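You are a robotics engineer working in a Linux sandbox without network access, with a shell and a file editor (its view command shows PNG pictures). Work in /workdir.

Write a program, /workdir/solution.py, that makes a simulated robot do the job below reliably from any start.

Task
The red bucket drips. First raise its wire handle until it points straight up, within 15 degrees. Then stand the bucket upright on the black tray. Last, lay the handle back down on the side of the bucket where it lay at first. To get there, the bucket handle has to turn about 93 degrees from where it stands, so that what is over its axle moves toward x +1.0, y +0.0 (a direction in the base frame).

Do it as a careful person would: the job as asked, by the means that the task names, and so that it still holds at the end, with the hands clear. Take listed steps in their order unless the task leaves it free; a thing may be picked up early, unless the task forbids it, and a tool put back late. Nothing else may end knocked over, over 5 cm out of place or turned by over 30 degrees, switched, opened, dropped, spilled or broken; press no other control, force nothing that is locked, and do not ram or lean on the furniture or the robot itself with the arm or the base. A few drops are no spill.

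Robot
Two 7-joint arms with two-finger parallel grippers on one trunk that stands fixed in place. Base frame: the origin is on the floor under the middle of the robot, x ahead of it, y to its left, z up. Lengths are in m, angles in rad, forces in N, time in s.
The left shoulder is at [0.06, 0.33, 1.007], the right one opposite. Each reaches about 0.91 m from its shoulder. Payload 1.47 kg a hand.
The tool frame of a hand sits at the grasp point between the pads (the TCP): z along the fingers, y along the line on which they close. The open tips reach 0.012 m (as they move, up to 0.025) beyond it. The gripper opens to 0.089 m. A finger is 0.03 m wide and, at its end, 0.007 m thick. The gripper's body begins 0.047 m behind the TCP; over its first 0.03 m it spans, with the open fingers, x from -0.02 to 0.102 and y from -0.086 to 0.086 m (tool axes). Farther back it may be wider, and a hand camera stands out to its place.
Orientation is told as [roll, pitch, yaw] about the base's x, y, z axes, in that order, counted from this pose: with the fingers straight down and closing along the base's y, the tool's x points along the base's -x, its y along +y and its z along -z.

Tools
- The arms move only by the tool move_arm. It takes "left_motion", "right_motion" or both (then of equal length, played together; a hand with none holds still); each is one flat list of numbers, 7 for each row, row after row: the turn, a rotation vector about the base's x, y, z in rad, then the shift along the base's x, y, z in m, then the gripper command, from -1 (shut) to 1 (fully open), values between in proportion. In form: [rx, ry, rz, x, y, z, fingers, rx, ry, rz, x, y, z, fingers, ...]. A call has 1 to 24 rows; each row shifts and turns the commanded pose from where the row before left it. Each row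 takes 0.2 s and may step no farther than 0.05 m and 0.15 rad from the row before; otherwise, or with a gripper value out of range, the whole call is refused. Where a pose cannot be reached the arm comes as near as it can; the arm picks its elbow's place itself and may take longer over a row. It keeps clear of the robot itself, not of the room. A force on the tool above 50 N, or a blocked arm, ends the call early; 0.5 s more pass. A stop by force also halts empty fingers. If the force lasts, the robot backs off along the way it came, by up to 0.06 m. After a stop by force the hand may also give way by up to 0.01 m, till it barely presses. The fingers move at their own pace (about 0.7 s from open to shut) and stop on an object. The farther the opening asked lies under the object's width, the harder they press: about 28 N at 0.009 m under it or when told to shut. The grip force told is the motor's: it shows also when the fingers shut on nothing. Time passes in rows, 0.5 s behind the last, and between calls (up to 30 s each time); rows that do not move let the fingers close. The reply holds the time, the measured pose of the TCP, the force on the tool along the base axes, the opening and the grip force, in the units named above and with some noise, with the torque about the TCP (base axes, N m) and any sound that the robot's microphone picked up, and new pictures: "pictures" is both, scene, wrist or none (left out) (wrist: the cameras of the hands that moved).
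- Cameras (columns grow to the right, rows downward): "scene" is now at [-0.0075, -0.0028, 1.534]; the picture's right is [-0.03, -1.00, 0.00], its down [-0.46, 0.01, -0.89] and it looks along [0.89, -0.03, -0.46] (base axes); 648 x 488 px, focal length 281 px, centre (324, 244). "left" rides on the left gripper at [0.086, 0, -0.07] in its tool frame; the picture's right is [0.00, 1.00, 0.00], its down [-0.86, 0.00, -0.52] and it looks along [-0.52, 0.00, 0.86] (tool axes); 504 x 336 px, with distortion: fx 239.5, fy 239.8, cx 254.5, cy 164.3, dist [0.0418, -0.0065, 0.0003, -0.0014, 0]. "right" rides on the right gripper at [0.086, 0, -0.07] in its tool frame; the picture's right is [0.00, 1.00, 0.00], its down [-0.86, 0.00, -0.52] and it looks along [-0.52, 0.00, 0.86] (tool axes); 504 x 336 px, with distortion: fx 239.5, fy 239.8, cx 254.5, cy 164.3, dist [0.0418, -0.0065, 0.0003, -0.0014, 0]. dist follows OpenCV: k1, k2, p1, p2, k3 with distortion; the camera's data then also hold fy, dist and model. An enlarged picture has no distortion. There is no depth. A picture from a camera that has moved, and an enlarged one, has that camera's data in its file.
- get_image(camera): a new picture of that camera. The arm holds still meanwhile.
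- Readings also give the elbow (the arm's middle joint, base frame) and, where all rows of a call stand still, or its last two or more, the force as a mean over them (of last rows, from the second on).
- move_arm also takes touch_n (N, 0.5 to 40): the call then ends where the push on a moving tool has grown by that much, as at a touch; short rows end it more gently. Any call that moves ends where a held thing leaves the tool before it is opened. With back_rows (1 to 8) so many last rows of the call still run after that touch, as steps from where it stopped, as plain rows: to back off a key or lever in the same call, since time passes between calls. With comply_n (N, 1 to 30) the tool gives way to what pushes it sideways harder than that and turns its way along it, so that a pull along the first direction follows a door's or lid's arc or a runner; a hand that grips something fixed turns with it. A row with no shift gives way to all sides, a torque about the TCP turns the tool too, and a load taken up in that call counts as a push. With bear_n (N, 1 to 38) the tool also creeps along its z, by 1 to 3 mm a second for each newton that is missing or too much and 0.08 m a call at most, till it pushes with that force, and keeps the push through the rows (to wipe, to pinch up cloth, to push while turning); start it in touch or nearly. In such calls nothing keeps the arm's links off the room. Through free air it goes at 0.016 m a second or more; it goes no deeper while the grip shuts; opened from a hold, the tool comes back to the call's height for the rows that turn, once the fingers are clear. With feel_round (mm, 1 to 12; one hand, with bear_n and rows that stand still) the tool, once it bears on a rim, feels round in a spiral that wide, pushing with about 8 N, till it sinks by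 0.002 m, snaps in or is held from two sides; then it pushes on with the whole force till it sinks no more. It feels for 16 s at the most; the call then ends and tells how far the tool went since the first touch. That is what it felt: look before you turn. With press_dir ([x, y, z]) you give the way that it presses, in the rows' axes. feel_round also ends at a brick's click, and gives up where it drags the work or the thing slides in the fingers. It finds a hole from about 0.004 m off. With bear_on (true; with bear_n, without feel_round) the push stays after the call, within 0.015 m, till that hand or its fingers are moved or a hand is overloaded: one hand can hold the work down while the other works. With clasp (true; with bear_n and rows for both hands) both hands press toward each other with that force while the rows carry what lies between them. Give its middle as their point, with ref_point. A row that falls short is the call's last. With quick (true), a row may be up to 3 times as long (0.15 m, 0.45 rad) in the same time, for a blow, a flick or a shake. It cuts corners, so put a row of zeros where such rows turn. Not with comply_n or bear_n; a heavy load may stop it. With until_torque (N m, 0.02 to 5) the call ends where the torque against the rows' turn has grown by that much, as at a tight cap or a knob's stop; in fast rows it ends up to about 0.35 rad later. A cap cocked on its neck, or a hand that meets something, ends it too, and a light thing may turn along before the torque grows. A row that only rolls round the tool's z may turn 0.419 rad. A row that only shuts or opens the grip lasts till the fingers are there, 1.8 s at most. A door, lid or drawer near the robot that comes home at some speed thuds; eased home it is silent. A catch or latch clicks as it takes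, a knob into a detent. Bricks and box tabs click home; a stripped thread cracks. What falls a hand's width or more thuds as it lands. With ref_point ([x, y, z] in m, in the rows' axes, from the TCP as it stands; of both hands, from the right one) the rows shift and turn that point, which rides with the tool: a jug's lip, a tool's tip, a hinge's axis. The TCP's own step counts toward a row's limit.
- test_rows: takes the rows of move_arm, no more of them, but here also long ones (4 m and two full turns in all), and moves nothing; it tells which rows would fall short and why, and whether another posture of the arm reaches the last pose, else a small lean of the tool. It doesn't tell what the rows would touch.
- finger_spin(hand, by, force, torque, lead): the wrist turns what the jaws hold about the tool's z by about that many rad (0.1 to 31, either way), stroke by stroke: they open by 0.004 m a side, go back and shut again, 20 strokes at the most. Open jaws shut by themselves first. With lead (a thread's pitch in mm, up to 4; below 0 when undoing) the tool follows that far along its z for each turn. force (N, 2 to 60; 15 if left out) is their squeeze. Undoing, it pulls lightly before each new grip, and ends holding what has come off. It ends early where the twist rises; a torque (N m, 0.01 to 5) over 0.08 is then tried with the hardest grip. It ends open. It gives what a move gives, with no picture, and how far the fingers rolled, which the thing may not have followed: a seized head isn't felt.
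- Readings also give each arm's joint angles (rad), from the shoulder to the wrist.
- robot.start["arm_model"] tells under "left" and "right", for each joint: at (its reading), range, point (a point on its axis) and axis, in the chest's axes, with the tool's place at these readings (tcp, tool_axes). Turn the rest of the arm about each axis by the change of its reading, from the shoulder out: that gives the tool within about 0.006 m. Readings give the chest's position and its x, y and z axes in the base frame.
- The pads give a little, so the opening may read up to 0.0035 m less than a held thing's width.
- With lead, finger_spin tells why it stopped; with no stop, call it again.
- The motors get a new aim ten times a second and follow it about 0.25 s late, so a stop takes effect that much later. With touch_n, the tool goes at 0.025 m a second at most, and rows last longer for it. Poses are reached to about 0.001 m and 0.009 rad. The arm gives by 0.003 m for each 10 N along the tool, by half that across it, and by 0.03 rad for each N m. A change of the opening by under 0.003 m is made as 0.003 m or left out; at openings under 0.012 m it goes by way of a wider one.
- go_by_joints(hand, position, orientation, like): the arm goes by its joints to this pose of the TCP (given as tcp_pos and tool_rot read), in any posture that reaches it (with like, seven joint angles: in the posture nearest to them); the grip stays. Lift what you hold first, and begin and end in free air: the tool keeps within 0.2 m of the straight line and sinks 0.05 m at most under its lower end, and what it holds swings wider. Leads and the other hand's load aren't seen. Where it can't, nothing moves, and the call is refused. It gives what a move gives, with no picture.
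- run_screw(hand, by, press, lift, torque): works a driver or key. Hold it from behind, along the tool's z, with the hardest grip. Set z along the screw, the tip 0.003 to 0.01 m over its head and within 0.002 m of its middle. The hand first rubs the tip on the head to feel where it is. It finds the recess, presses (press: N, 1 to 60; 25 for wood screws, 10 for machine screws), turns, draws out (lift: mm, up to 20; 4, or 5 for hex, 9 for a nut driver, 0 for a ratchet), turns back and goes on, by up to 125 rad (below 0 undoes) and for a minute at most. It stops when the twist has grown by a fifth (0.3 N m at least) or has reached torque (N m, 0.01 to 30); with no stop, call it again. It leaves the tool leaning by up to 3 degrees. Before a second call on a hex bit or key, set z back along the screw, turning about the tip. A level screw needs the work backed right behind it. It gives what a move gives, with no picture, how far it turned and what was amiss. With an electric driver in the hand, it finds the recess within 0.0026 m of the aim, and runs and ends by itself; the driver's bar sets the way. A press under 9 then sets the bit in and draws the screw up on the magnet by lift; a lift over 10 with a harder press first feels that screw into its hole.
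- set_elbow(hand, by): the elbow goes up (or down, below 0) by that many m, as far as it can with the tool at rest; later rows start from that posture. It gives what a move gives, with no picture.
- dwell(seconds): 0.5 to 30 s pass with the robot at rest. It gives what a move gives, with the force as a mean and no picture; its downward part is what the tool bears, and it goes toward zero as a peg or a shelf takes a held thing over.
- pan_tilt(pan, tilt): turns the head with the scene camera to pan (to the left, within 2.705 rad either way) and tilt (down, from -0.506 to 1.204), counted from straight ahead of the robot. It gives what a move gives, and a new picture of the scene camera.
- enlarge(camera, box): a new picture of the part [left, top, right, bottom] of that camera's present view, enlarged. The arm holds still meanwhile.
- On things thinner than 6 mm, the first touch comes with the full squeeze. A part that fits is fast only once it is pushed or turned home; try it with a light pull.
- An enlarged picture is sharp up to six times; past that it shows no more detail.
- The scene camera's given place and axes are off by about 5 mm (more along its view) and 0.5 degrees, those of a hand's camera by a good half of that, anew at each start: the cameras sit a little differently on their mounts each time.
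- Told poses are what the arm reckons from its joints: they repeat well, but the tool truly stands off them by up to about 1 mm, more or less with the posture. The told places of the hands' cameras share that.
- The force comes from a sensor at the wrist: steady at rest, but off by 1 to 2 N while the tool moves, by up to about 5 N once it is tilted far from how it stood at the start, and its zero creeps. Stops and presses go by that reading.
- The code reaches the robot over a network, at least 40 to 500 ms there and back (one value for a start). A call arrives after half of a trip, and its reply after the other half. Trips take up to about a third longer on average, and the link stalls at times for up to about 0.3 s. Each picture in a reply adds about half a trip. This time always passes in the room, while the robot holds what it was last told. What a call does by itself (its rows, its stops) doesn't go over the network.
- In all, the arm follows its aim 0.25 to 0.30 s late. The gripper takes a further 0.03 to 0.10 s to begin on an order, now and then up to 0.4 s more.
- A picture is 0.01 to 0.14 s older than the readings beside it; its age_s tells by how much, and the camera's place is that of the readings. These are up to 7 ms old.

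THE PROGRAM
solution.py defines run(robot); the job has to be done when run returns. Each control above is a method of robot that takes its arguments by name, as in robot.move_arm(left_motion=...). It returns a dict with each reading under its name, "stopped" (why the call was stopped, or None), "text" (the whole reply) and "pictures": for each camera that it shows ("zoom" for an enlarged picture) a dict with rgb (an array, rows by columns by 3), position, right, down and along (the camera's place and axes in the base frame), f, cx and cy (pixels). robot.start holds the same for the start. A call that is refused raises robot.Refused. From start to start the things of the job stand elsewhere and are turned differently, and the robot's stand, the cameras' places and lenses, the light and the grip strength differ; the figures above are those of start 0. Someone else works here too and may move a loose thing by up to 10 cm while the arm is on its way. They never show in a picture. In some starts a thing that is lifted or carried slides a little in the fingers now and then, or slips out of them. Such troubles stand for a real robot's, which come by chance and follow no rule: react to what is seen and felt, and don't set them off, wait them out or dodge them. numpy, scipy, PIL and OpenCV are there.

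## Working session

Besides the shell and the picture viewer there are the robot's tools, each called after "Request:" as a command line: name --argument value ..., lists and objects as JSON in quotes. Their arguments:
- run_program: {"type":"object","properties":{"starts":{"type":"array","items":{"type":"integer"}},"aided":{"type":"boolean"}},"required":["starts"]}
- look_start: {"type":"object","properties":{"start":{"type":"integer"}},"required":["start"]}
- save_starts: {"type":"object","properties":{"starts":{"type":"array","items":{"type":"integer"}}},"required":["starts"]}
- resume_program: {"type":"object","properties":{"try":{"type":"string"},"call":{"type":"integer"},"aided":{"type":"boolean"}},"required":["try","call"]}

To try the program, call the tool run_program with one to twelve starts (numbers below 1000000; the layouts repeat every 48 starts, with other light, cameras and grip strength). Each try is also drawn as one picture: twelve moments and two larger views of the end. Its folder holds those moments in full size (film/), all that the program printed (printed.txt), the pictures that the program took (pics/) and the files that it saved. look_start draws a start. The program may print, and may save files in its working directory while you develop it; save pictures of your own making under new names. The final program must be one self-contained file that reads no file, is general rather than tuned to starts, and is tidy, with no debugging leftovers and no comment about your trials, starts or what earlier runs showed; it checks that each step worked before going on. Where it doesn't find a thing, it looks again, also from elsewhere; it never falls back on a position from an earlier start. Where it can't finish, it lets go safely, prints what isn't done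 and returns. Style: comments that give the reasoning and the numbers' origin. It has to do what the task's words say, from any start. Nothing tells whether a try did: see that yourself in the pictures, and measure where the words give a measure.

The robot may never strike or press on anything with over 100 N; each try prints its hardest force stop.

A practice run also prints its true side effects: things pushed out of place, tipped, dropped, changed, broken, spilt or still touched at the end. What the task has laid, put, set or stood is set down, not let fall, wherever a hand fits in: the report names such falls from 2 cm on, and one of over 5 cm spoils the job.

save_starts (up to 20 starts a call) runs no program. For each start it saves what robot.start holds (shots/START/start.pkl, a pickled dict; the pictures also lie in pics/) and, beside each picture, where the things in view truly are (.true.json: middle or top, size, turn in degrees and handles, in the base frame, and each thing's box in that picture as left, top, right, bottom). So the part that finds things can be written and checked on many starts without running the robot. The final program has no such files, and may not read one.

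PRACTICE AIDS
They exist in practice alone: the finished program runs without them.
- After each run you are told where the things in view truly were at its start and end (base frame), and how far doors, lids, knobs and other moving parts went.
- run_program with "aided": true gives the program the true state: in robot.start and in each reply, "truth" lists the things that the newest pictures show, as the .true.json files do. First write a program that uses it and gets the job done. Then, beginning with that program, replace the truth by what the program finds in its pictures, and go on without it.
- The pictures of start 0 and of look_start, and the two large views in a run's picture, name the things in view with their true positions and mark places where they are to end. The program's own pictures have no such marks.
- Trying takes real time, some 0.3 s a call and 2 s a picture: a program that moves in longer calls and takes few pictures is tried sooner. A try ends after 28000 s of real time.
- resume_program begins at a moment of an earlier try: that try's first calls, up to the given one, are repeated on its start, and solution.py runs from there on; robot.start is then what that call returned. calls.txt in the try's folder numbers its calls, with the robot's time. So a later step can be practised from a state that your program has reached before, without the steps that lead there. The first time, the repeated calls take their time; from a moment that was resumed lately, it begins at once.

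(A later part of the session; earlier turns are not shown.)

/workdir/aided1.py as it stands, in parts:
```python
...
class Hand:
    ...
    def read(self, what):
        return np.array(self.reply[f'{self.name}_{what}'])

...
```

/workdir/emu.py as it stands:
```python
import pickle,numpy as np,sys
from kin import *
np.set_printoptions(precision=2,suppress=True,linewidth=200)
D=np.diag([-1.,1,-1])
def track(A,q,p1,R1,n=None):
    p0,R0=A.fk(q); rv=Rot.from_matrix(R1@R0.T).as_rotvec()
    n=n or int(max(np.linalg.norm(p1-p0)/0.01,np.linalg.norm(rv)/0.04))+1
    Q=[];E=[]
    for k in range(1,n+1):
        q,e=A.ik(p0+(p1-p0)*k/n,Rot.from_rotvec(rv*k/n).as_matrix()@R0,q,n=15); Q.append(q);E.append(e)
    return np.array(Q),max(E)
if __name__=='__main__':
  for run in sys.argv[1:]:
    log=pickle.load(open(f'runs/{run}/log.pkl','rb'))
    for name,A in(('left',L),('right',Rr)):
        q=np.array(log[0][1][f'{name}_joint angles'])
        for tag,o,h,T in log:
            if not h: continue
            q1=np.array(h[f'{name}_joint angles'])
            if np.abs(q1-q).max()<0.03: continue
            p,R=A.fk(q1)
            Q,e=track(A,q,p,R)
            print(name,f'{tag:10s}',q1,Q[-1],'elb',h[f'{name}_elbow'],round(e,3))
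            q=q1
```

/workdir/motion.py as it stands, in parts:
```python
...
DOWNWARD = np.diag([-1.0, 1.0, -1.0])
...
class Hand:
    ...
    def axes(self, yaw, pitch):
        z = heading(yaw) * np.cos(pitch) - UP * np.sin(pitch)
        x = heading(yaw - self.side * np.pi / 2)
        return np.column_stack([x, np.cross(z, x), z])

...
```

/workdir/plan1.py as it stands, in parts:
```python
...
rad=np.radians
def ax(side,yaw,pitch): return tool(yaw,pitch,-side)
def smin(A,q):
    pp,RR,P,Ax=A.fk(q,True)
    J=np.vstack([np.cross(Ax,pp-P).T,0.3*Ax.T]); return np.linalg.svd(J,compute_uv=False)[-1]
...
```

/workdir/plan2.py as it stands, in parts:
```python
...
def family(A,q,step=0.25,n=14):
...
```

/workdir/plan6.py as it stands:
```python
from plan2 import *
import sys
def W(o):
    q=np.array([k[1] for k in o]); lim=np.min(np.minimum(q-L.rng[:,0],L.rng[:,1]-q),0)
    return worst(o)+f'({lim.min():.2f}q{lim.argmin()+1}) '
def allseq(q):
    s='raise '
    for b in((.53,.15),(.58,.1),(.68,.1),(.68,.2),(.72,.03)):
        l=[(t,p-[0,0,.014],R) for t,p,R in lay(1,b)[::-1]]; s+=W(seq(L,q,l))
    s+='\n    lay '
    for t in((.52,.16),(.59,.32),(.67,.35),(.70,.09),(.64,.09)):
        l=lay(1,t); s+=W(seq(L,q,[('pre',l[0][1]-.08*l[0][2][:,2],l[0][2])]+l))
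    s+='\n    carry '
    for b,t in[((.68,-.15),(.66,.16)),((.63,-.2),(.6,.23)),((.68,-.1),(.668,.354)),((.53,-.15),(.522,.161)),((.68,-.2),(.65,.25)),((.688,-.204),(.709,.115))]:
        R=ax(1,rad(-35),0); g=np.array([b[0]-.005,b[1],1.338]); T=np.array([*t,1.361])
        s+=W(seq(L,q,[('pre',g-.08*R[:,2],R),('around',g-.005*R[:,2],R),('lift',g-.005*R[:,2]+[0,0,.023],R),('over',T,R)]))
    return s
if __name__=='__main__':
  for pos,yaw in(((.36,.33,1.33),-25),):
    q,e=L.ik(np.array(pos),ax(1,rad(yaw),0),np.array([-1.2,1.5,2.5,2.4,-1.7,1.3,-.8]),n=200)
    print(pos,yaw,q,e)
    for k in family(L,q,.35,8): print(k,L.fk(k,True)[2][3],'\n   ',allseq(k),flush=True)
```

View /workdir/runs/012_start2/pics/000_scene.png

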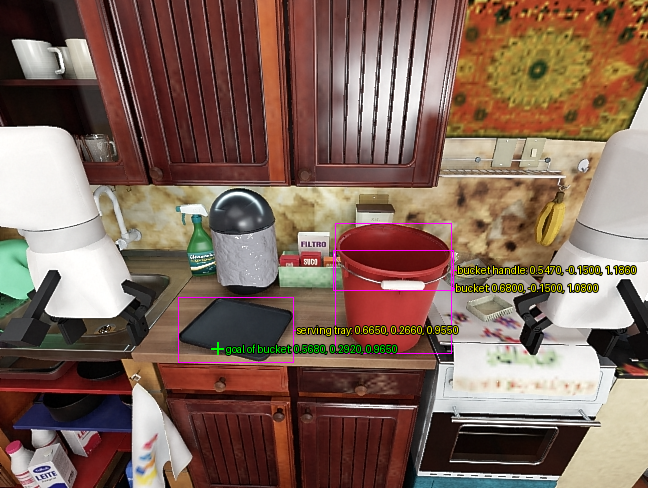

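View /workdir/runs/011_start2/film.png

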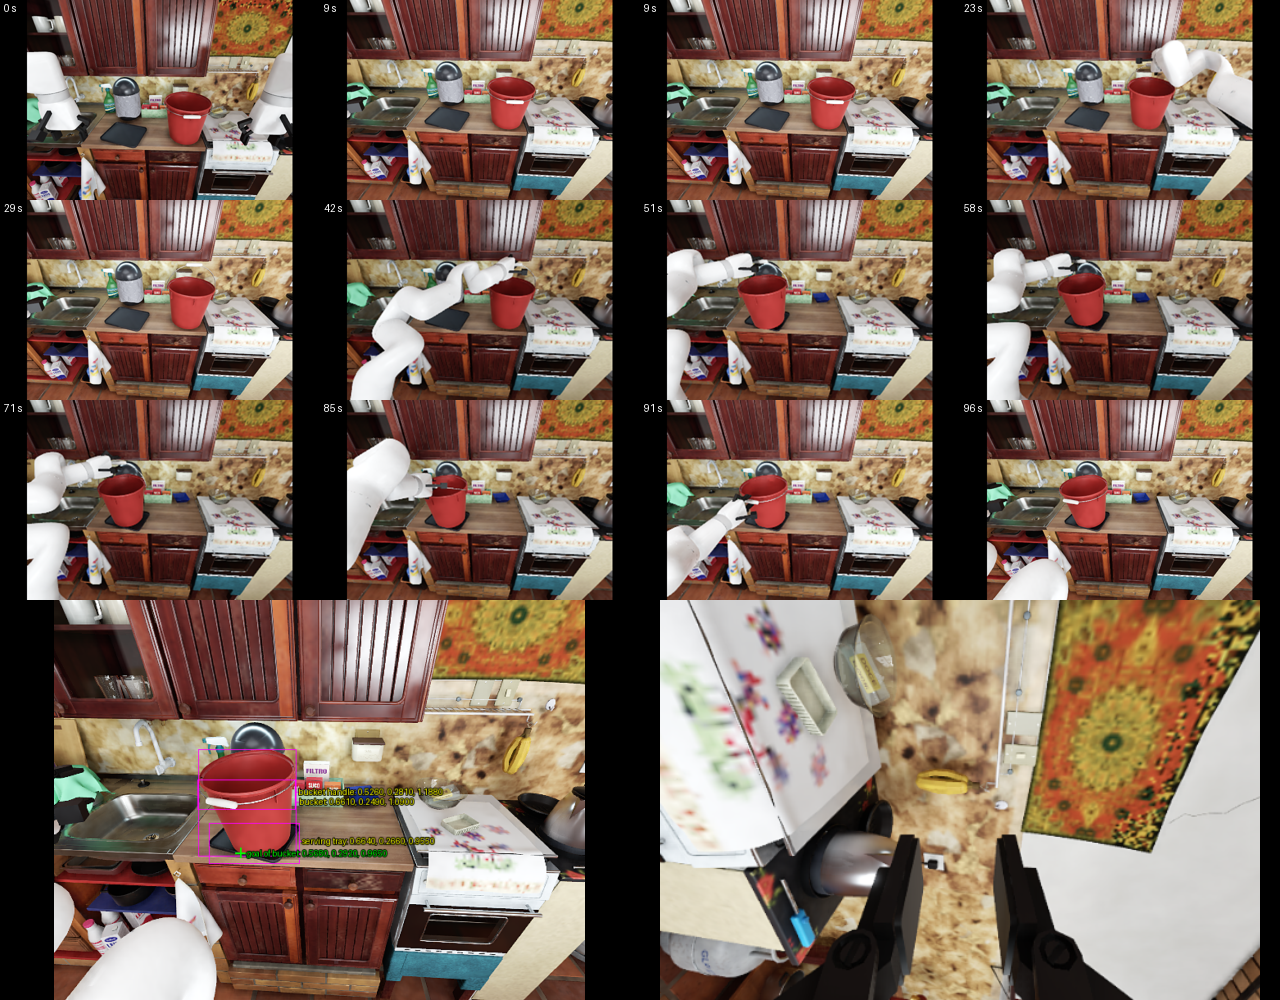

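```bash
cd /workdir; cat plan1.py; cp motion.py solution.py; cat >> solution.py <<'EOF'

def rpy(axes):
    return Rotation.from_matrix(axes @ DOWNWARD).as_euler('xyz').tolist()

def run(robot):
    like=[-1.47,1.93,2.88,2.56,-1.51,1.24,-0.99]
    for name in ('left','right'):
        h=Hand(robot,name)
        try:
            r=robot.go_by_joints(hand=name,position=[.36,h.side*.33,1.33],orientation=rpy(h.axes(-h.side*rad(25),0)),like=like)
            print(name,r['text'][:700])
        except robot.Refused as e:
            print(name,'refused',e)
        robot.get_image(camera='scene')
EOF
```

```text
from emu import *
rad=np.radians
def ax(side,yaw,pitch): return tool(yaw,pitch,-side)
def smin(A,q):
    pp,RR,P,Ax=A.fk(q,True)
    J=np.vstack([np.cross(Ax,pp-P).T,0.3*Ax.T]); return np.linalg.svd(J,compute_uv=False)[-1]
def hd(y): return np.array([np.cos(y),np.sin(y),0])
def seq(A,q,poses):
    out=[]
    for tag,p,R in poses:
        q0=q; Q,e=track(A,q,np.array(p,float),R); q=Q[-1]
        out.append((tag,q,e,min(smin(A,k) for k in Q),np.abs(np.diff(np.vstack([q0,Q]),axis=0)).max(),A.fk(q,True)[2][3]))
    return out
def show(o):
    for tag,q,e,s,d,el in o: print(f'   {tag:8s}',q,f'e {e:.3f} smin {s:.3f} dq {d:.2f} elbow',el)
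def lay(side,t,pitch=22,yaw=0):
    u=hd(yaw);C=np.array([t[0],t[1],1.207]); g=lambda a:C-.1455*np.sin(rad(a))*u+[0,0,.1455*np.cos(rad(a))]
    return [(f'lay{a}',g(a),ax(side,yaw,rad(pitch))) for a in(0,22,44,66)]+[('laid',g(93)-.02*u,ax(side,yaw,0)),('back',g(93)-.09*u,ax(side,yaw,0))]
if __name__=='__main__':
    qL=np.array([-0.27,-1.48,0.35,2.56,0.48,0.64,1.49])
    print(L.fk(qL),ax(1,0,rad(10)))
    for b,t in[((.688,-.204),(.709,.115)),((.68,-.1),(.668,.354)),((.53,-.15),(.522,.161)),((.68,-.2),(.65,.25))]:
        for yaw,p in((-35,0),(-35,-10)):
            R=ax(1,rad(yaw),rad(p)); g=np.array([*b,1.338]); T=np.array([*t,1.361])
            print(b,t,yaw,p)
            show(seq(L,qL,[('pre',g-.08*R[:,2],R),('around',g-.005*R[:,2],R),('lift',g+[0,0,.023],R),('over',T,R)]+lay(1,t)))
```

Request:
run_program --starts '[36]' --aided true

```text
start 36: the program ran to its end; ended at 2 s after 4 calls; force stops 0; side effects: none; picture: runs/013_start36/film.png
truly, at the start (base frame, m): bucket handle middle [0.554, -0.199, 1.186], turned to 93.0 degrees (shut 93.0, open -93.0); bucket middle [0.687, -0.204, 1.08], turned -92.0 degrees; serving tray middle [0.709, 0.115, 0.955], turned -90.0 degrees; igniter button middle [0.545, -0.362, 0.887], slid to -0.0 (shut 0.0, open 0.004); flowered tea towel loop middle [0.551, 0.47, 0.868], turned -90.0 degrees
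truly, at the end (base frame, m): bucket handle middle [0.554, -0.199, 1.186], turned to 93.0 degrees (shut 93.0, open -93.0); bucket middle [0.687, -0.204, 1.08], turned -92.0 degrees; serving tray middle [0.709, 0.115, 0.955], turned -90.0 degrees; igniter button middle [0.545, -0.362, 0.887], slid to -0.0 (shut 0.0, open 0.004); flowered tea towel loop middle [0.551, 0.47, 0.868], turned -90.0 degrees
truly, parts that move: bucket handle turns from 93 (shut) to -93 (open) degrees: 93 at the start, 93 to 93 on the way, 93 at the end; igniter button slides from 0 (shut) to 4 (open) mm: -0 at the start, -0 to -0 on the way, -0 at the end
left refused it found no way there; nothing moved
right refused it found no way there; nothing moved
```

```bash
cd /workdir; cat > flip.py <<'EOF'
from plan2 import *
print(np.c_[L.at,L.p,L.a]); print(L.tcp)
home=L.at.copy()
goal,e=L.ik(np.array([.36,.33,1.33]),ax(1,rad(-25),0),np.array([-1.47,1.93,2.88,2.56,-1.51,1.24,-0.99]),n=200)
def dev(a,b,show=False):
    pa,pb=L.fk(a)[0],L.fk(b)[0]
    P=np.array([L.fk(a+(b-a)*t)[0] for t in np.linspace(0,1,15)])
    d=pb-pa; t=np.clip((P-pa)@d/(d@d+1e-9),0,1)
    if show:
        for s in np.linspace(0,1,8):
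            f=L.fk(a+(b-a)*s,True); print('   tcp',f[0],'z',f[1][:,2],'elbow',f[2][3],'wrist',f[2][5])
    return np.linalg.norm(P-pa-t[:,None]*d,axis=1).max(), min(pa[2],pb[2])-P[:,2].min(), P[:,0].max()
print(dev(home,goal,True))
from scipy.optimize import minimize
def cost(m):
    a,b=dev(home,m),dev(m,goal)
    p=L.fk(m)[0]
    return max(a[0],b[0])+2*max(0,a[1]-.02,b[1]-.02)+2*max(0,a[2]-.38,b[2]-.38)+2*max(0,.3-p[1])+2*max(0,1.25-p[2])+2*max(0,.2-p[0])
rng=np.random.default_rng(0)
for k in range(4):
    m0=(home+goal)/2+rng.normal(0,.4,7)
    r=minimize(cost,m0,method='Nelder-Mead',options=dict(maxfev=500)); m=r.x
    print(r.fun,m,L.fk(m)[0],dev(home,m),dev(m,goal))
dev(home,m,True);dev(m,goal,True)
EOF
python3 flip.py
```

```text
[[ 1.52  0.06  0.33  1.01  0.    0.   -1.  ]
 [-0.9   0.06  0.33  1.01  1.    0.05  0.  ]
 [-0.57  0.05  0.56  1.19  0.04 -0.78 -0.62]
 [ 1.69  0.08  0.53  1.22  0.82  0.38 -0.42]
 [-0.54  0.28  0.39  1.48 -0.57  0.59 -0.58]
 [ 2.18  0.28  0.39  1.48  0.72  0.69 -0.01]
 [-2.34  0.33  0.33  1.38  0.    0.01  1.  ]]
[0.33 0.33 1.23]
   tcp [0.33 0.33 1.23] z [-0.   -0.01 -1.  ] elbow [0.08 0.53 1.22] wrist [0.28 0.39 1.48]
   tcp [0.32 0.22 1.24] z [ 0.31  0.51 -0.8 ] elbow [0.02 0.41 1.29] wrist [0.19 0.15 1.45]
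   tcp [0.37 0.14 1.12] z [ 0.38  0.78 -0.5 ] elbow [0.06 0.3  1.3 ] wrist [ 0.23 -0.01  1.28]
   tcp [0.39 0.1  0.94] z [ 0.41  0.77 -0.49] elbow [0.17 0.26 1.28] wrist [ 0.27 -0.04  1.12]
   tcp [0.35 0.06 0.85] z [ 0.3   0.53 -0.79] elbow [0.27 0.32 1.22] wrist [ 0.28 -0.01  1.08]
   tcp [0.34 0.01 0.92] z [ 0.2  -0.02 -0.98] elbow [0.3  0.44 1.15] wrist [0.3  0.09 1.16]
   tcp [0.4  0.08 1.13] z [ 0.47 -0.56 -0.68] elbow [0.24 0.56 1.06] wrist [0.29 0.28 1.25]
   tcp [0.36 0.33 1.33] z [ 0.91 -0.42  0.  ] elbow [0.1  0.62 0.95] wrist [0.15 0.47 1.27]
(np.float64(0.47678280887393154), np.float64(0.384488215952846), np.float64(0.4074549635558735))
0.37402973403645745 [ 0.08  0.72  5.35  4.73 -0.73  3.27 -1.19] [0.19 0.31 1.22] (np.float64(0.1588038024014959), np.float64(0.0876373850326897), np.float64(0.3271)) (np.float64(0.15548242699532727), np.float64(0.09039715378309898), np.float64(0.3599972531623291))
0.9866812204878528 [ 0.34  0.09  1.18  2.79 -0.66  2.43  2.88] [0.2  0.3  1.06] (np.float64(0.07374635628635627), np.float64(0.0), np.float64(0.3271)) (np.float64(0.2599360114448644), np.float64(0.19527804925661008), np.float64(0.3792818272991866))
0.12537210103327712 [-1.84  0.7   3.09  2.33 -1.93  2.7   4.3 ] [0.23 0.37 1.39] (np.float64(0.12537210103327712), np.float64(0.004651669337435882), np.float64(0.3775665128699898)) (np.float64(0.06875398620919268), np.float64(0.014774275525036407), np.float64(0.3797420142385237))
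0.36835861537212966 [-1.87  0.56  4.61  4.58 -1.68  2.58 -8.03] [0.2  0.31 1.25] (np.float64(0.15598740181889054), np.float64(0.12545979996480483), np.float64(0.3271)) (np.float64(0.15645285330435516), np.float64(0.12547533088696627), np.float64(0.359997253162329))
   tcp [0.33 0.33 1.23] z [-0.   -0.01 -1.  ] elbow [0.08 0.53 1.22] wrist [0.28 0.39 1.48]
   tcp [0.23 0.27 1.21] z [ 0.32  0.71 -0.63] elbow [-0.02  0.45  1.27] wrist [0.09 0.15 1.39]
   tcp [0.21 0.25 1.16] z [0.38 0.9  0.21] elbow [-0.05  0.35  1.28] wrist [0.05 0.04 1.15]
   tcp [0.22 0.25 1.12] z [0.48 0.43 0.76] elbow [-0.03  0.28  1.29] wrist [0.04 0.13 0.98]
   tcp [0.24 0.24 1.1 ] z [ 0.56 -0.17  0.81] elbow [0.02 0.27 1.3 ] wrist [0.04 0.28 0.95]
   tcp [0.26 0.24 1.11] z [ 0.34 -0.56  0.76] elbow [0.05 0.32 1.3 ] wrist [0.11 0.39 0.96]
   tcp [0.25 0.26 1.17] z [-0.14 -0.67  0.73] elbow [0.04 0.4  1.3 ] wrist [0.22 0.46 1.  ]
   tcp [0.2  0.31 1.25] z [-0.6  -0.71  0.37] elbow [-0.03  0.46  1.26] wrist [0.29 0.52 1.14]
   tcp [0.2  0.31 1.25] z [-0.6  -0.71  0.37] elbow [-0.03  0.46  1.26] wrist [0.29 0.52 1.14]
   tcp [0.24 0.33 1.21] z [-0.28 -0.56  0.78] elbow [-0.03  0.5   1.23] wrist [0.24 0.49 1.01]
   tcp [0.27 0.32 1.16] z [ 0.11 -0.25  0.96] elbow [-0.02  0.54  1.2 ] wrist [0.18 0.41 0.94]
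   tcp [0.29 0.29 1.13] z [0.51 0.04 0.86] elbow [-0.01  0.57  1.16] wrist [0.11 0.32 0.95]
   tcp [0.28 0.24 1.13] z [0.82 0.16 0.55] elbow [0.02 0.6  1.12] wrist [0.05 0.27 1.02]
   tcp [0.28 0.21 1.19] z [0.97 0.05 0.22] elbow [0.04 0.62 1.07] wrist [0.03 0.28 1.13]
   tcp [0.29 0.24 1.27] z [ 0.98 -0.19  0.02] elbow [0.07 0.63 1.01] wrist [0.06 0.35 1.23]
   tcp [0.36 0.33 1.33] z [ 0.91 -0.42  0.  ] elbow [0.1  0.62 0.95] wrist [0.15 0.47 1.27]
```

```bash
cd /workdir; cat > flip2.py <<'EOF'
from plan2 import *
home=L.at.copy(); homeR=Rr.at.copy()
goal,e=L.ik(np.array([.36,.33,1.33]),ax(1,rad(-25),0),np.array([-1.47,1.93,2.88,2.56,-1.51,1.24,-0.99]),n=200)
def dev(a,b,show=False):
    pa,pb=L.fk(a)[0],L.fk(b)[0]
    P=np.array([L.fk(a+(b-a)*t)[0] for t in np.linspace(0,1,15)])
    d=pb-pa; t=np.clip((P-pa)@d/(d@d+1e-9),0,1)
    if show:
        for s in np.linspace(0,1,8):
            f=L.fk(a+(b-a)*s,True); print('   tcp',f[0],'z',f[1][:,2],'elbow',f[2][3],'wrist',f[2][5])
    return np.array([np.linalg.norm(P-pa-t[:,None]*d,axis=1).max(), min(pa[2],pb[2])-P[:,2].min(), P[:,0].max(),P[:,1].min()])
res=[]
for x in(.25,.3,.35):
 for y in (.33,.4):
  for z in(1.3,1.38,1.46):
   for pitch in(90,70,50):
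    for q1 in (-1.5,-.5):
      R=ax(1,0,rad(pitch))
      m,e=L.ik(np.array([x,y,z]),R,np.array([q1,.2,1.2-q1,1.8,-1,2,-1.5]),n=100)
      if e>1e-3: continue
      a,b,c=dev(home,m),dev(m,goal),dev(homeR,m)
      res.append((max(a[0],b[0],c[0])+2*max(a[1],b[1],c[1]),(x,y,z,pitch),m,a,c,b))
res.sort(key=lambda k:k[0])
for r in res[:10]: print(*r)
m=res[0][2]; dev(home,m,True); dev(m,goal,True)
EOF
python3 flip2.py
```

```text
0.219485622680853 (0.25, 0.33, 1.38, 90) [-1.71  0.4   2.6   0.83 -0.41  2.62 -1.  ] [0.18 0.   0.33 0.15] [0.16 0.   0.33 0.18] [0.08 0.02 0.42 0.33]
0.22233267533203577 (0.35, 0.4, 1.38, 70) [-1.29  0.77  2.79  1.08 -1.11  2.47 -0.98] [0.22 0.   0.4  0.11] [0.19 0.   0.41 0.14] [0.09 0.   0.44 0.33]
0.22987441487239768 (0.25, 0.4, 1.38, 90) [-1.69  0.44  2.55  0.76 -0.58  2.69 -1.21] [0.18 0.   0.33 0.18] [0.14 0.   0.35 0.2 ] [0.13 0.02 0.43 0.33]
0.23012318275128632 (0.35, 0.4, 1.46, 50) [-1.62  0.7   2.88  1.09 -1.07  2.13 -1.15] [0.23 0.   0.44 0.11] [0.21 0.   0.45 0.15] [0.08 0.   0.41 0.33]
0.23058105744461146 (0.35, 0.4, 1.38, 70) [-1.66  0.67  2.67  1.13 -0.81  2.26 -1.14] [0.19 0.   0.42 0.15] [0.17 0.02 0.43 0.19] [0.08 0.   0.43 0.33]
0.2380753435319454 (0.25, 0.4, 1.38, 90) [-1.34  0.51  2.66  0.68 -0.82  2.82 -0.99] [0.22 0.   0.33 0.15] [0.18 0.   0.33 0.17] [0.12 0.01 0.44 0.33]
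0.23891449376491983 (0.3, 0.4, 1.46, 50) [-1.75  0.72  3.    1.12 -1.    2.19 -1.13] [0.22 0.   0.42 0.11] [0.2  0.01 0.44 0.15] [0.08 0.   0.39 0.33]
0.2392701031440419 (0.35, 0.33, 1.46, 50) [-1.59  0.62  2.89  1.12 -1.01  2.1  -1.02] [0.24 0.   0.42 0.09] [0.22 0.   0.44 0.13] [ 0.08 -0.    0.41  0.33]
0.24124763922246023 (0.3, 0.4, 1.46, 50) [-1.78  0.72  2.99  1.12 -0.97  2.17 -1.14] [0.22 0.   0.42 0.12] [0.19 0.01 0.44 0.16] [ 0.08 -0.    0.39  0.33]
0.24403143098586574 (0.25, 0.33, 1.38, 90) [-1.28  0.48  2.63  0.77 -0.61  2.73 -0.74] [0.21 0.   0.33 0.12] [0.19 0.   0.33 0.14] [0.08 0.02 0.43 0.33]
   tcp [0.33 0.33 1.23] z [-0.   -0.01 -1.  ] elbow [0.08 0.53 1.22] wrist [0.28 0.39 1.48]
   tcp [0.25 0.31 1.32] z [ 0.24  0.2  -0.95] elbow [-0.01  0.47  1.26] wrist [0.13 0.31 1.54]
   tcp [0.21 0.24 1.34] z [ 0.29  0.44 -0.85] elbow [-0.04  0.37  1.29] wrist [0.08 0.17 1.55]
   tcp [0.23 0.17 1.32] z [ 0.2   0.59 -0.78] elbow [-0.01  0.3   1.3 ] wrist [0.11 0.06 1.52]
   tcp [0.27 0.15 1.29] z [ 0.05  0.61 -0.79] elbow [0.05 0.27 1.3 ] wrist [0.19 0.03 1.51]
   tcp [0.31 0.17 1.29] z [-0.08  0.49 -0.87] elbow [0.1  0.29 1.3 ] wrist [0.27 0.09 1.53]
   tcp [0.31 0.24 1.33] z [-0.12  0.26 -0.96] elbow [0.11 0.35 1.3 ] wrist [0.28 0.22 1.58]
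   tcp [0.25 0.33 1.38] z [ 0.  0. -1.] elbow [0.08 0.4  1.29] wrist [0.19 0.37 1.63]
   tcp [0.25 0.33 1.38] z [ 0.  0. -1.] elbow [0.08 0.4  1.29] wrist [0.19 0.37 1.63]
   tcp [0.3  0.37 1.36] z [ 0.13 -0.05 -0.99] elbow [0.07 0.46 1.27] wrist [0.2  0.42 1.6 ]
   tcp [0.34 0.39 1.34] z [ 0.28 -0.09 -0.95] elbow [0.07 0.52 1.24] wrist [0.21 0.46 1.55]
   tcp [0.38 0.4  1.32] z [ 0.46 -0.14 -0.88] elbow [0.07 0.56 1.19] wrist [0.22 0.48 1.5 ]
   tcp [0.41 0.4  1.31] z [ 0.64 -0.21 -0.74] elbow [0.08 0.6  1.14] wrist [0.21 0.49 1.45]
   tcp [0.42 0.38 1.31] z [ 0.79 -0.28 -0.55] elbow [0.09 0.62 1.08] wrist [0.2  0.49 1.39]
   tcp [0.4  0.36 1.32] z [ 0.89 -0.36 -0.29] elbow [0.1  0.63 1.02] wrist [0.18 0.49 1.33]
   tcp [0.36 0.33 1.33] z [ 0.91 -0.42  0.  ] elbow [0.1  0.62 0.95] wrist [0.15 0.47 1.27]
```

```bash
cd /workdir; cat > flip3.py <<'EOF'
from plan2 import *
exec(open('flip2.py').read().split('res=[]')[0].split('\n',1)[1])
res=[]
for x in(.28,.32,.36):
 for y in (.38,.44):
  for z in(1.3,1.36,1.42):
   for pitch in(90,70,50):
      R=ax(1,0,rad(pitch)); P=np.array([x,y,z])
      a,e=L.ik(P,R,np.array([1.5,-.1,-.8,1.2,-.5,2.3,-1.5]),n=100)
      b,e2=L.ik(P,R,np.array([-1.5,.3,2.4,1.2,-.5,2.3,-1.5]),n=100)
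      if max(e,e2)>1e-3 or b[1]<.1 or b[0]>-.5: continue
      d=[dev(home,a),dev(a,b),dev(b,goal)]
      res.append((max(k[0] for k in d)+2*max(k[1] for k in d),(x,y,z,pitch),a,b,*d))
res.sort(key=lambda k:k[0])
for r in res[:10]: print(*r)
a,b=res[0][2:4]; dev(home,a,True);print(); dev(a,b,True);print(); dev(b,goal,True)
EOF
python3 flip3.py
```

```text
0.215949370357389 (0.36, 0.44, 1.42, 70) [ 1.63 -0.38 -0.88  0.59 -0.78  2.35 -1.5 ] [-1.48  0.39  2.28  0.58 -0.82  2.36 -1.49] [0.04 0.   0.38 0.33] [0.17 0.03 0.41 0.28] [0.16 0.01 0.49 0.33]
0.24128986917183007 (0.32, 0.38, 1.36, 90) [ 1.47 -0.38 -0.84  0.85 -0.47  2.49 -1.29] [-1.62  0.4   2.31  0.85 -0.51  2.51 -1.26] [0.02 0.   0.34 0.33] [0.14 0.04 0.37 0.24] [0.13 0.05 0.45 0.33]
0.2445917857884496 (0.36, 0.38, 1.42, 70) [ 1.52 -0.37 -0.73  0.73 -0.68  2.3  -1.34] [-1.56  0.38  2.42  0.72 -0.73  2.32 -1.32] [0.02 0.   0.37 0.33] [0.15 0.05 0.41 0.23] [0.13 0.   0.47 0.33]
0.27583480542435523 (0.28, 0.44, 1.36, 90) [ 1.46 -0.54 -0.65  0.87 -0.67  2.62 -1.29] [-1.67  0.54  2.49  0.87 -0.67  2.62 -1.29] [0.02 0.   0.33 0.33] [0.19 0.04 0.36 0.25] [0.13 0.04 0.44 0.33]
0.28349891692169893 (0.32, 0.44, 1.36, 90) [ 1.54 -0.41 -0.95  0.76 -0.61  2.54 -1.46] [-1.54  0.44  2.22  0.75 -0.67  2.57 -1.42] [0.03 0.   0.35 0.33] [0.16 0.03 0.37 0.29] [0.16 0.06 0.47 0.33]
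0.2924410892868906 (0.32, 0.44, 1.42, 70) [ 1.5  -0.49 -0.54  0.72 -0.88  2.42 -1.39] [-1.65  0.49  2.59  0.72 -0.87  2.42 -1.39] [0.03 0.   0.35 0.33] [0.2  0.04 0.4  0.24] [0.13 0.   0.44 0.33]
0.29638968793991055 (0.28, 0.38, 1.36, 90) [ 1.44 -0.51 -0.6   0.95 -0.52  2.56 -1.11] [-1.7   0.51  2.54  0.95 -0.52  2.56 -1.11] [0.02 0.   0.33 0.33] [0.18 0.06 0.35 0.21] [0.1  0.03 0.42 0.33]
0.3161157074533305 (0.32, 0.38, 1.42, 70) [ 1.47 -0.47 -0.48  0.82 -0.78  2.38 -1.22] [-1.68  0.47  2.66  0.82 -0.77  2.38 -1.22] [0.02 0.   0.34 0.33] [0.19 0.06 0.39 0.19] [0.11 0.   0.43 0.33]
0.3353720173579563 (0.36, 0.44, 1.3, 90) [ 1.42 -0.62 -0.8   1.18 -0.61  2.32 -1.29] [-1.68  0.64  2.35  1.18 -0.64  2.34 -1.27] [0.01 0.   0.36 0.33] [0.19 0.07 0.43 0.26] [0.1  0.04 0.45 0.33]
0.3368351190483383 (0.28, 0.44, 1.42, 70) [ 1.41 -0.55 -0.37  0.79 -0.9   2.49 -1.32] [-1.73  0.55  2.78  0.79 -0.89  2.49 -1.32] [0.03 0.   0.33 0.33] [0.23 0.05 0.38 0.22] [0.12 0.   0.42 0.33]
   tcp [0.33 0.33 1.23] z [-0.   -0.01 -1.  ] elbow [0.08 0.53 1.22] wrist [0.28 0.39 1.48]
   tcp [0.35 0.34 1.26] z [ 0.03 -0.02 -1.  ] elbow [0.08 0.52 1.24] wrist [0.28 0.4  1.5 ]
   tcp [0.37 0.36 1.29] z [ 0.07 -0.04 -1.  ] elbow [0.09 0.5  1.25] wrist [0.29 0.41 1.53]
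   tcp [0.38 0.38 1.31] z [ 0.11 -0.04 -0.99] elbow [0.09 0.48 1.26] wrist [0.28 0.43 1.55]
   tcp [0.38 0.4  1.34] z [ 0.16 -0.04 -0.99] elbow [0.1  0.46 1.27] wrist [0.27 0.44 1.57]
   tcp [0.38 0.41 1.37] z [ 0.22 -0.03 -0.98] elbow [0.1  0.44 1.28] wrist [0.26 0.44 1.59]
   tcp [0.37 0.43 1.39] z [ 0.28 -0.02 -0.96] elbow [0.1  0.42 1.29] wrist [0.23 0.45 1.61]
   tcp [0.36 0.44 1.42] z [ 0.34  0.   -0.94] elbow [0.1  0.4  1.29] wrist [0.2  0.45 1.63]

   tcp [0.36 0.44 1.42] z [ 0.34  0.   -0.94] elbow [0.1  0.4  1.29] wrist [0.2  0.45 1.63]
   tcp [0.3  0.39 1.46] z [ 0.45  0.13 -0.88] elbow [0.07 0.37 1.3 ] wrist [0.12 0.37 1.65]
   tcp [0.3  0.33 1.47] z [ 0.47  0.26 -0.85] elbow [0.06 0.33 1.3 ] wrist [0.11 0.27 1.65]
   tcp [0.33 0.28 1.45] z [ 0.41  0.34 -0.85] elbow [0.08 0.3  1.3 ] wrist [0.16 0.21 1.64]
   tcp [0.37 0.28 1.42] z [ 0.32  0.34 -0.88] elbow [0.11 0.3  1.3 ] wrist [0.22 0.21 1.62]
   tcp [0.4  0.31 1.4 ] z [ 0.24  0.27 -0.93] elbow [0.14 0.32 1.29] wrist [0.27 0.26 1.61]
   tcp [0.4  0.37 1.4 ] z [ 0.24  0.13 -0.96] elbow [0.14 0.36 1.29] wrist [0.27 0.35 1.62]
   tcp [0.36 0.44 1.42] z [ 0.34  0.   -0.94] elbow [0.11 0.41 1.29] wrist [0.2  0.45 1.63]

   tcp [0.36 0.44 1.42] z [ 0.34  0.   -0.94] elbow [0.11 0.41 1.29] wrist [0.2  0.45 1.63]
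   tcp [0.42 0.47 1.38] z [ 0.37 -0.02 -0.93] elbow [0.11 0.46 1.27] wrist [0.26 0.49 1.59]
   tcp [0.46 0.47 1.35] z [ 0.44 -0.05 -0.9 ] elbow [0.11 0.51 1.23] wrist [0.29 0.51 1.54]
   tcp [0.49 0.46 1.33] z [ 0.56 -0.11 -0.82] elbow [0.11 0.56 1.19] wrist [0.29 0.51 1.49]
   tcp [0.49 0.43 1.32] z [ 0.69 -0.19 -0.69] elbow [0.11 0.59 1.14] wrist [0.28 0.51 1.44]
   tcp [0.47 0.4  1.32] z [ 0.82 -0.28 -0.51] elbow [0.11 0.61 1.08] wrist [0.24 0.51 1.38]
   tcp [0.42 0.36 1.33] z [ 0.89 -0.36 -0.27] elbow [0.11 0.62 1.02] wrist [0.2  0.49 1.33]
   tcp [0.36 0.33 1.33] z [ 0.91 -0.42  0.  ] elbow [0.1  0.62 0.95] wrist [0.15 0.47 1.27]
```

```bash
cd /workdir; cat > flip4.py <<'EOF'
from plan2 import *
exec(open('flip2.py').read().split('res=[]')[0].split('\n',1)[1])
res=[]
for x in(.24,.28,.32,.36):
 for y in (.36,.42,.5):
   for pitch in(90,80,70,55):
      R=ax(1,0,rad(pitch))
      def f(v):
          p,RR=L.fk(np.r_[1.5,0,v[:5]]); return np.r_[p-[x,y,v[5]],Rot.from_matrix(R@RR.T).as_rotvec()]
      r=least_squares(f,[-.8,.6,-.5,2.3,-1.5,1.4])
      if r.cost>1e-8: continue
      a=np.r_[1.5,0,r.x[:5]]; b=a+[-3,0,3,0,0,0,0]
      d=[dev(home,a),dev(a,b),dev(b,goal)]
      res.append((max(k[0] for k in d)+2*max(k[1] for k in d),(x,y,round(r.x[5],3),pitch),a,b,*d))
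res.sort(key=lambda k:k[0])
for r in res[:10]: print(*r)
a,b=res[0][2:4]; dev(home,a,True);print(); dev(b,goal,True)
EOF
python3 flip4.py
```

```text
0.19123856536318262 (0.28, 0.42, np.float64(1.468), 55) [ 1.5   0.    0.31 -0.15 -2.    2.48 -1.81] [-1.5   0.    3.31 -0.15 -2.    2.48 -1.81] [0.06 0.   0.34 0.33] [0.   0.   0.28 0.42] [0.19 0.   0.39 0.33]
0.2032161748729106 (0.28, 0.5, np.float64(1.433), 55) [ 1.5   0.    0.25 -0.34 -2.15  2.4  -2.08] [-1.5   0.    3.25 -0.34 -2.15  2.4  -2.08] [0.11 0.   0.35 0.33] [0.   0.   0.28 0.5 ] [0.2  0.   0.4  0.33]
0.2043470025248214 (0.24, 0.36, np.float64(1.481), 55) [ 1.5   0.   -0.65 -0.03 -0.88  2.55 -1.61] [-1.5   0.    2.35 -0.03 -0.88  2.55 -1.61] [0.07 0.   0.35 0.33] [0.   0.   0.24 0.36] [0.2  0.   0.48 0.33]
0.21486465757249518 (0.24, 0.5, np.float64(1.434), 55) [ 1.5   0.   -0.04 -0.33 -1.91  2.49 -2.13] [-1.5   0.    2.96 -0.33 -1.91  2.49 -2.13] [0.11 0.   0.36 0.33] [0.   0.   0.24 0.5 ] [0.21 0.   0.43 0.33]
0.21869450402438828 (0.28, 0.36, np.float64(1.482), 55) [ 1.5   0.    0.6  -0.02 -2.13  2.52 -1.6 ] [-1.5   0.    3.6  -0.02 -2.13  2.52 -1.6 ] [0.06 0.   0.34 0.33] [0.   0.   0.28 0.36] [0.22 0.   0.38 0.33]
0.2203776015256924 (0.24, 0.42, np.float64(1.467), 55) [ 1.5   0.   -0.23 -0.15 -1.48  2.56 -1.83] [-1.5   0.    2.77 -0.15 -1.48  2.56 -1.83] [0.07 0.   0.35 0.33] [0.   0.   0.24 0.42] [0.22 0.   0.45 0.33]
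0.23801204446849 (0.24, 0.42, np.float64(1.421), 70) [ 1.5   0.    0.47 -0.14 -2.26  2.72 -1.89] [-1.5   0.    3.47 -0.14 -2.26  2.72 -1.89] [0.09 0.   0.34 0.33] [0.   0.   0.24 0.42] [0.24 0.   0.39 0.33]
0.24918337571178667 (0.24, 0.5, np.float64(1.389), 70) [ 1.5   0.    0.37 -0.33 -2.45  2.6  -2.21] [-1.5   0.    3.37 -0.33 -2.45  2.6  -2.21] [0.14 0.   0.35 0.33] [0.   0.   0.24 0.5 ] [0.25 0.   0.39 0.33]
0.26375550938655606 (0.32, 0.42, np.float64(1.46), 55) [ 1.5   0.    0.75 -0.2  -2.43  2.39 -1.8 ] [-1.5   0.    3.75 -0.2  -2.43  2.39 -1.8 ] [0.12 0.   0.34 0.33] [0.   0.   0.32 0.42] [0.26 0.   0.37 0.33]
0.269863673049061 (0.24, 0.36, np.float64(1.434), 70) [ 1.5   0.    0.83 -0.03 -2.39  2.77 -1.63] [-1.5   0.    3.83 -0.03 -2.39  2.77 -1.63] [0.09 0.   0.33 0.33] [0.   0.   0.24 0.36] [0.27 0.   0.37 0.33]
   tcp [0.33 0.33 1.23] z [-0.   -0.01 -1.  ] elbow [0.08 0.53 1.22] wrist [0.28 0.39 1.48]
   tcp [0.34 0.35 1.32] z [ 0.26  0.06 -0.96] elbow [0.07 0.5  1.25] wrist [0.22 0.38 1.55]
   tcp [0.34 0.37 1.41] z [ 0.46  0.1  -0.88] elbow [0.07 0.47 1.27] wrist [0.16 0.38 1.6 ]
   tcp [0.31 0.38 1.48] z [ 0.59  0.13 -0.79] elbow [0.06 0.43 1.29] wrist [0.11 0.38 1.63]
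   tcp [0.29 0.39 1.52] z [ 0.67  0.13 -0.73] elbow [0.06 0.39 1.3 ] wrist [0.07 0.38 1.65]
   tcp [0.27 0.41 1.53] z [ 0.69  0.1  -0.72] elbow [0.06 0.35 1.3 ] wrist [0.05 0.39 1.65]
   tcp [0.27 0.42 1.51] z [ 0.66  0.06 -0.75] elbow [0.05 0.32 1.3 ] wrist [0.05 0.4  1.65]
   tcp [0.28 0.42 1.47] z [ 0.57  0.   -0.82] elbow [0.05 0.28 1.3 ] wrist [0.08 0.4  1.63]

   tcp [0.28 0.42 1.47] z [ 0.57 -0.   -0.82] elbow [0.05 0.28 1.3 ] wrist [0.08 0.4  1.63]
   tcp [0.3  0.49 1.54] z [ 0.75  0.11 -0.66] elbow [0.06 0.36 1.3 ] wrist [0.06 0.45 1.64]
   tcp [0.31 0.54 1.58] z [ 0.85  0.18 -0.49] elbow [0.07 0.44 1.28] wrist [0.06 0.49 1.63]
   tcp [0.34 0.56 1.58] z [ 0.92  0.2  -0.33] elbow [0.08 0.51 1.24] wrist [0.08 0.52 1.59]
   tcp [0.36 0.55 1.55] z [ 0.97  0.14 -0.21] elbow [0.09 0.57 1.19] wrist [0.11 0.54 1.54]
   tcp [0.39 0.51 1.5 ] z [ 0.99  0.01 -0.12] elbow [0.09 0.61 1.11] wrist [0.13 0.54 1.46]
   tcp [0.39 0.43 1.42] z [ 0.98 -0.18 -0.06] elbow [0.1  0.62 1.03] wrist [0.15 0.52 1.36]
   tcp [0.36 0.33 1.33] z [ 0.91 -0.42  0.  ] elbow [0.1  0.62 0.95] wrist [0.15 0.47 1.27]
```

```bash
cd /workdir; cat > flip5.py <<'EOF'
from plan2 import *
exec(open('flip2.py').read().split('res=[]')[0].split('\n',1)[1])
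res=[]
for x in(.28,.32,.35):
 for y in (.33,.38):
  for z in(1.32,1.36,1.39):
   for pitch in(90,80):
      R=ax(1,0,rad(pitch)); P=np.array([x,y,z])
      Q,e=track(L,home,P,R); a=Q[-1]
      b,e2=L.ik(P,R,a*[1,-1,1,1,1,1,1]+[-np.pi,0,np.pi,0,0,0,0],n=100)
      if max(e,e2)>1e-3: continue
      d=[dev(a,b),dev(b,goal)]
      Q,e=track(L,b,np.array([.36,.33,1.33]),ax(1,rad(-25),0))
      res.append((d[0][0]+2*d[0][1],(x,y,z,pitch),a,b,*d,'cart',Q[-1],round(min(smin(L,k) for k in Q),3),dev(Q[-1],goal)))
res.sort(key=lambda k:k[0])
for r in res[:8]: print(*r)
a,b=res[0][2:4]; dev(a,b,True);print(); dev(b,goal,True)
EOF
python3 flip5.py
```

```text
0.03700886239510112 (0.28, 0.38, 1.39, 90) [ 1.1  -0.06 -1.14  0.54 -0.11  2.62 -1.71] [-2.04  0.06  2.    0.54 -0.11  2.62 -1.71] [0.02 0.01 0.29 0.36] [0.17 0.07 0.45 0.33] cart [-2.02  1.72  2.65  2.58 -1.2   0.72 -1.11] 0.02 [0.01 0.   0.36 0.32]
0.06428301889109578 (0.28, 0.33, 1.39, 90) [ 1.06 -0.09 -0.83  0.58 -0.13  2.61 -1.45] [-2.08  0.09  2.31  0.58 -0.13  2.61 -1.45] [0.04 0.01 0.3  0.3 ] [0.13 0.03 0.43 0.33] cart [-1.97  1.75  2.67  2.58 -1.24  0.77 -1.08] 0.027 [0.01 0.   0.36 0.32]
0.06500293717376546 (0.35, 0.38, 1.36, 90) [ 1.28 -0.1  -1.22  0.76 -0.15  2.41 -1.62] [-1.86  0.1   1.92  0.76 -0.15  2.41 -1.62] [0.04 0.01 0.37 0.34] [0.17 0.1  0.47 0.33] cart [-2.06  1.7   2.64  2.59 -1.17  0.68 -1.12] 0.026 [0.02 0.   0.36 0.32]
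0.07066669898633676 (0.35, 0.33, 1.36, 90) [ 1.2  -0.1  -1.01  0.78 -0.12  2.4  -1.47] [-1.94  0.1   2.13  0.78 -0.12  2.4  -1.47] [0.04 0.02 0.37 0.3 ] [0.13 0.06 0.45 0.33] cart [-2.    1.73  2.66  2.58 -1.22  0.74 -1.1 ] 0.032 [0.01 0.   0.36 0.32]
0.15389254936860966 (0.35, 0.33, 1.39, 80) [ 1.18 -0.19 -0.77  0.78 -0.28  2.32 -1.38] [-1.97  0.19  2.37  0.78 -0.28  2.32 -1.38] [0.08 0.04 0.39 0.26] [0.11 0.02 0.43 0.33] cart [-1.99  1.73  2.66  2.58 -1.22  0.74 -1.1 ] 0.041 [0.01 0.   0.36 0.32]
0.15609931416244333 (0.35, 0.38, 1.39, 80) [ 1.22 -0.22 -0.91  0.75 -0.31  2.33 -1.5 ] [-1.93  0.22  2.23  0.75 -0.31  2.33 -1.5 ] [0.08 0.04 0.4  0.3 ] [0.13 0.04 0.45 0.33] cart [-2.04  1.71  2.65  2.59 -1.18  0.7  -1.12] 0.036 [0.01 0.   0.36 0.32]
0.18833286680150038 (0.32, 0.38, 1.36, 90) [ 1.13 -0.27 -0.8   0.88 -0.3   2.43 -1.45] [-2.01  0.27  2.34  0.88 -0.3   2.43 -1.45] [0.1  0.04 0.38 0.29] [0.12 0.04 0.43 0.33] cart [-2.07  1.69  2.64  2.59 -1.15  0.67 -1.13] 0.047 [0.02 0.   0.36 0.32]
0.19031465465018638 (0.32, 0.33, 1.36, 90) [ 1.12 -0.25 -0.7   0.9  -0.24  2.41 -1.32] [-2.02  0.25  2.44  0.9  -0.24  2.41 -1.32] [0.09 0.05 0.37 0.25] [0.09 0.03 0.42 0.33] cart [-2.03  1.71  2.65  2.59 -1.19  0.71 -1.11] 0.051 [0.01 0.   0.36 0.32]
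   tcp [0.28 0.38 1.39] z [ 0.  0. -1.] elbow [0.1  0.35 1.3 ] wrist [0.2  0.37 1.64]
   tcp [0.28 0.37 1.39] z [ 0.01  0.03 -1.  ] elbow [0.1  0.34 1.3 ] wrist [0.2  0.35 1.64]
   tcp [0.28 0.36 1.39] z [-0.    0.05 -1.  ] elbow [0.11 0.33 1.3 ] wrist [0.21 0.34 1.64]
   tcp [0.29 0.36 1.39] z [-0.02  0.05 -1.  ] elbow [0.11 0.33 1.3 ] wrist [0.22 0.34 1.64]
   tcp [0.29 0.36 1.38] z [-0.03  0.05 -1.  ] elbow [0.11 0.33 1.3 ] wrist [0.23 0.34 1.63]
   tcp [0.29 0.37 1.38] z [-0.04  0.03 -1.  ] elbow [0.12 0.34 1.3 ] wrist [0.23 0.35 1.63]
   tcp [0.29 0.38 1.38] z [-0.03  0.01 -1.  ] elbow [0.11 0.34 1.3 ] wrist [0.22 0.36 1.63]
   tcp [0.28 0.38 1.39] z [ 0. -0. -1.] elbow [0.1  0.35 1.3 ] wrist [0.2  0.37 1.64]

   tcp [0.28 0.38 1.39] z [ 0. -0. -1.] elbow [0.1  0.35 1.3 ] wrist [0.2  0.37 1.64]
   tcp [0.32 0.45 1.36] z [ 0.03 -0.08 -1.  ] elbow [0.08 0.41 1.29] wrist [0.23 0.47 1.6 ]
   tcp [0.36 0.49 1.31] z [ 0.09 -0.1  -0.99] elbow [0.06 0.47 1.27] wrist [0.27 0.52 1.55]
   tcp [0.41 0.49 1.27] z [ 0.23 -0.1  -0.97] elbow [0.05 0.53 1.23] wrist [0.28 0.53 1.49]
   tcp [0.44 0.46 1.26] z [ 0.44 -0.14 -0.89] elbow [0.06 0.58 1.17] wrist [0.27 0.52 1.44]
   tcp [0.45 0.41 1.27] z [ 0.68 -0.22 -0.7 ] elbow [0.07 0.61 1.1 ] wrist [0.24 0.51 1.39]
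   tcp [0.42 0.36 1.3 ] z [ 0.86 -0.34 -0.39] elbow [0.09 0.63 1.03] wrist [0.2  0.49 1.33]
   tcp [0.36 0.33 1.33] z [ 0.91 -0.42  0.  ] elbow [0.1  0.62 0.95] wrist [0.15 0.47 1.27]
```

```bash
cd /workdir; cat > plan7.py <<'EOF'
from plan6 import *
for pos,yaw in(((.33,.42,1.33),-25),):
    q,e=L.ik(np.array(pos),ax(1,rad(yaw),0),np.array([-1.6,1.86,2.77,2.56,-1.4,1.03,-1.02]),n=200)
    print(pos,yaw,q,e)
    for k in family(L,q,.35,4): print(k,L.fk(k,True)[2][3],'\n   ',allseq(k),flush=True)
EOF
time python3 plan7.py
```

```text
(0.33, 0.42, 1.33) -25 [-1.81  2.    2.82  2.48 -1.17  1.11 -1.3 ] 1.4439913573040809e-05
[-2.52  1.67  2.57  2.56 -0.38  0.59 -1.83] [-0.16  0.53  1.02] 
    raise 0.082 (0.19q4) 0.098 (0.05q3) 0.066 (0.05q3) 0.022!(0.05q1) 0.066 (0.05q3) 
    lay 0.096 (0.05q3) 0.020 (0.08q3) 0.019 (0.25q1) 0.079 (0.05q3) 0.087 (0.05q3) 
    carry 0.019!(0.05q7) 0.001!(0.08q3) 0.005!(0.05q1) 0.018 (0.05q3) 0.019!(0.07q7) 0.023!(0.05q3) 
[-2.38  1.75  2.57  2.54 -0.63  0.66 -1.66] [-0.13  0.56  1.  ] 
    raise 0.082 (0.19q4) 0.098 (0.05q3) 0.066 (0.05q3) 0.022!(0.05q1) 0.066 (0.05q3) 
    lay 0.096 (0.05q3) 0.020 (0.10q1) 0.019 (0.31q1) 0.079 (0.05q3) 0.087 (0.05q3) 
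    carry 0.019!(0.05q7) 0.001!(0.08q3) 0.005!(0.05q1) 0.018 (0.05q3) 0.019!(0.07q7) 0.023!(0.05q3) 
[-2.21  1.84  2.62  2.52 -0.84  0.78 -1.5 ] [-0.1   0.58  0.97] 
    raise 0.082 (0.19q4) 0.098 (0.05q3) 0.066 (0.05q3) 0.060 (0.11q3) 0.066 (0.05q3) 
    lay 0.096 (0.05q3) 0.024 (0.10q1) 0.046 (0.41q1) 0.072 (0.05q3) 0.086 (0.05q3) 
    carry 0.019!(0.05q7) 0.001!(0.08q3) 0.005!(0.05q1) 0.018 (0.05q3) 0.019!(0.07q7) 0.023!(0.05q3) 
[-2.02  1.93  2.7   2.49 -1.02  0.93 -1.38] [-0.05  0.6   0.95] 
    raise 0.082 (0.19q4) 0.098 (0.05q3) 0.055 (0.17q3) 0.081 (0.37q4) 0.062 (0.30q3) 
    lay 0.096 (0.05q3) 0.064 (0.12q4) 0.079 (0.34q4) 0.050 (0.29q3) 0.071 (0.05q3) 
    carry 0.045 (0.97q5) 0.022 (1.04q5) 0.051 (0.70q2) 0.016 (0.59q3) 0.039 (0.85q4) 0.043 (0.75q4) 
[-1.81  2.    2.82  2.48 -1.17  1.11 -1.3 ] [0.01 0.61 0.93] 
    raise 0.082 (0.19q4) 0.098 (0.05q3) 0.070 (0.45q3) 0.107 (0.34q4) 0.049 (0.66q3) 
    lay 0.096 (0.05q3) 0.080 (0.12q4) 0.097 (0.30q4) 0.054 (0.45q3) 0.037 (0.21q3) 
    carry 0.077 (0.82q5) 0.067 (0.83q2) 0.080 (0.56q2) 0.065 (0.77q3) 0.056 (0.75q2) 0.046 (0.78q4) 
real	0m5.691s
user	0m5.852s
sys	0m0.036s
```

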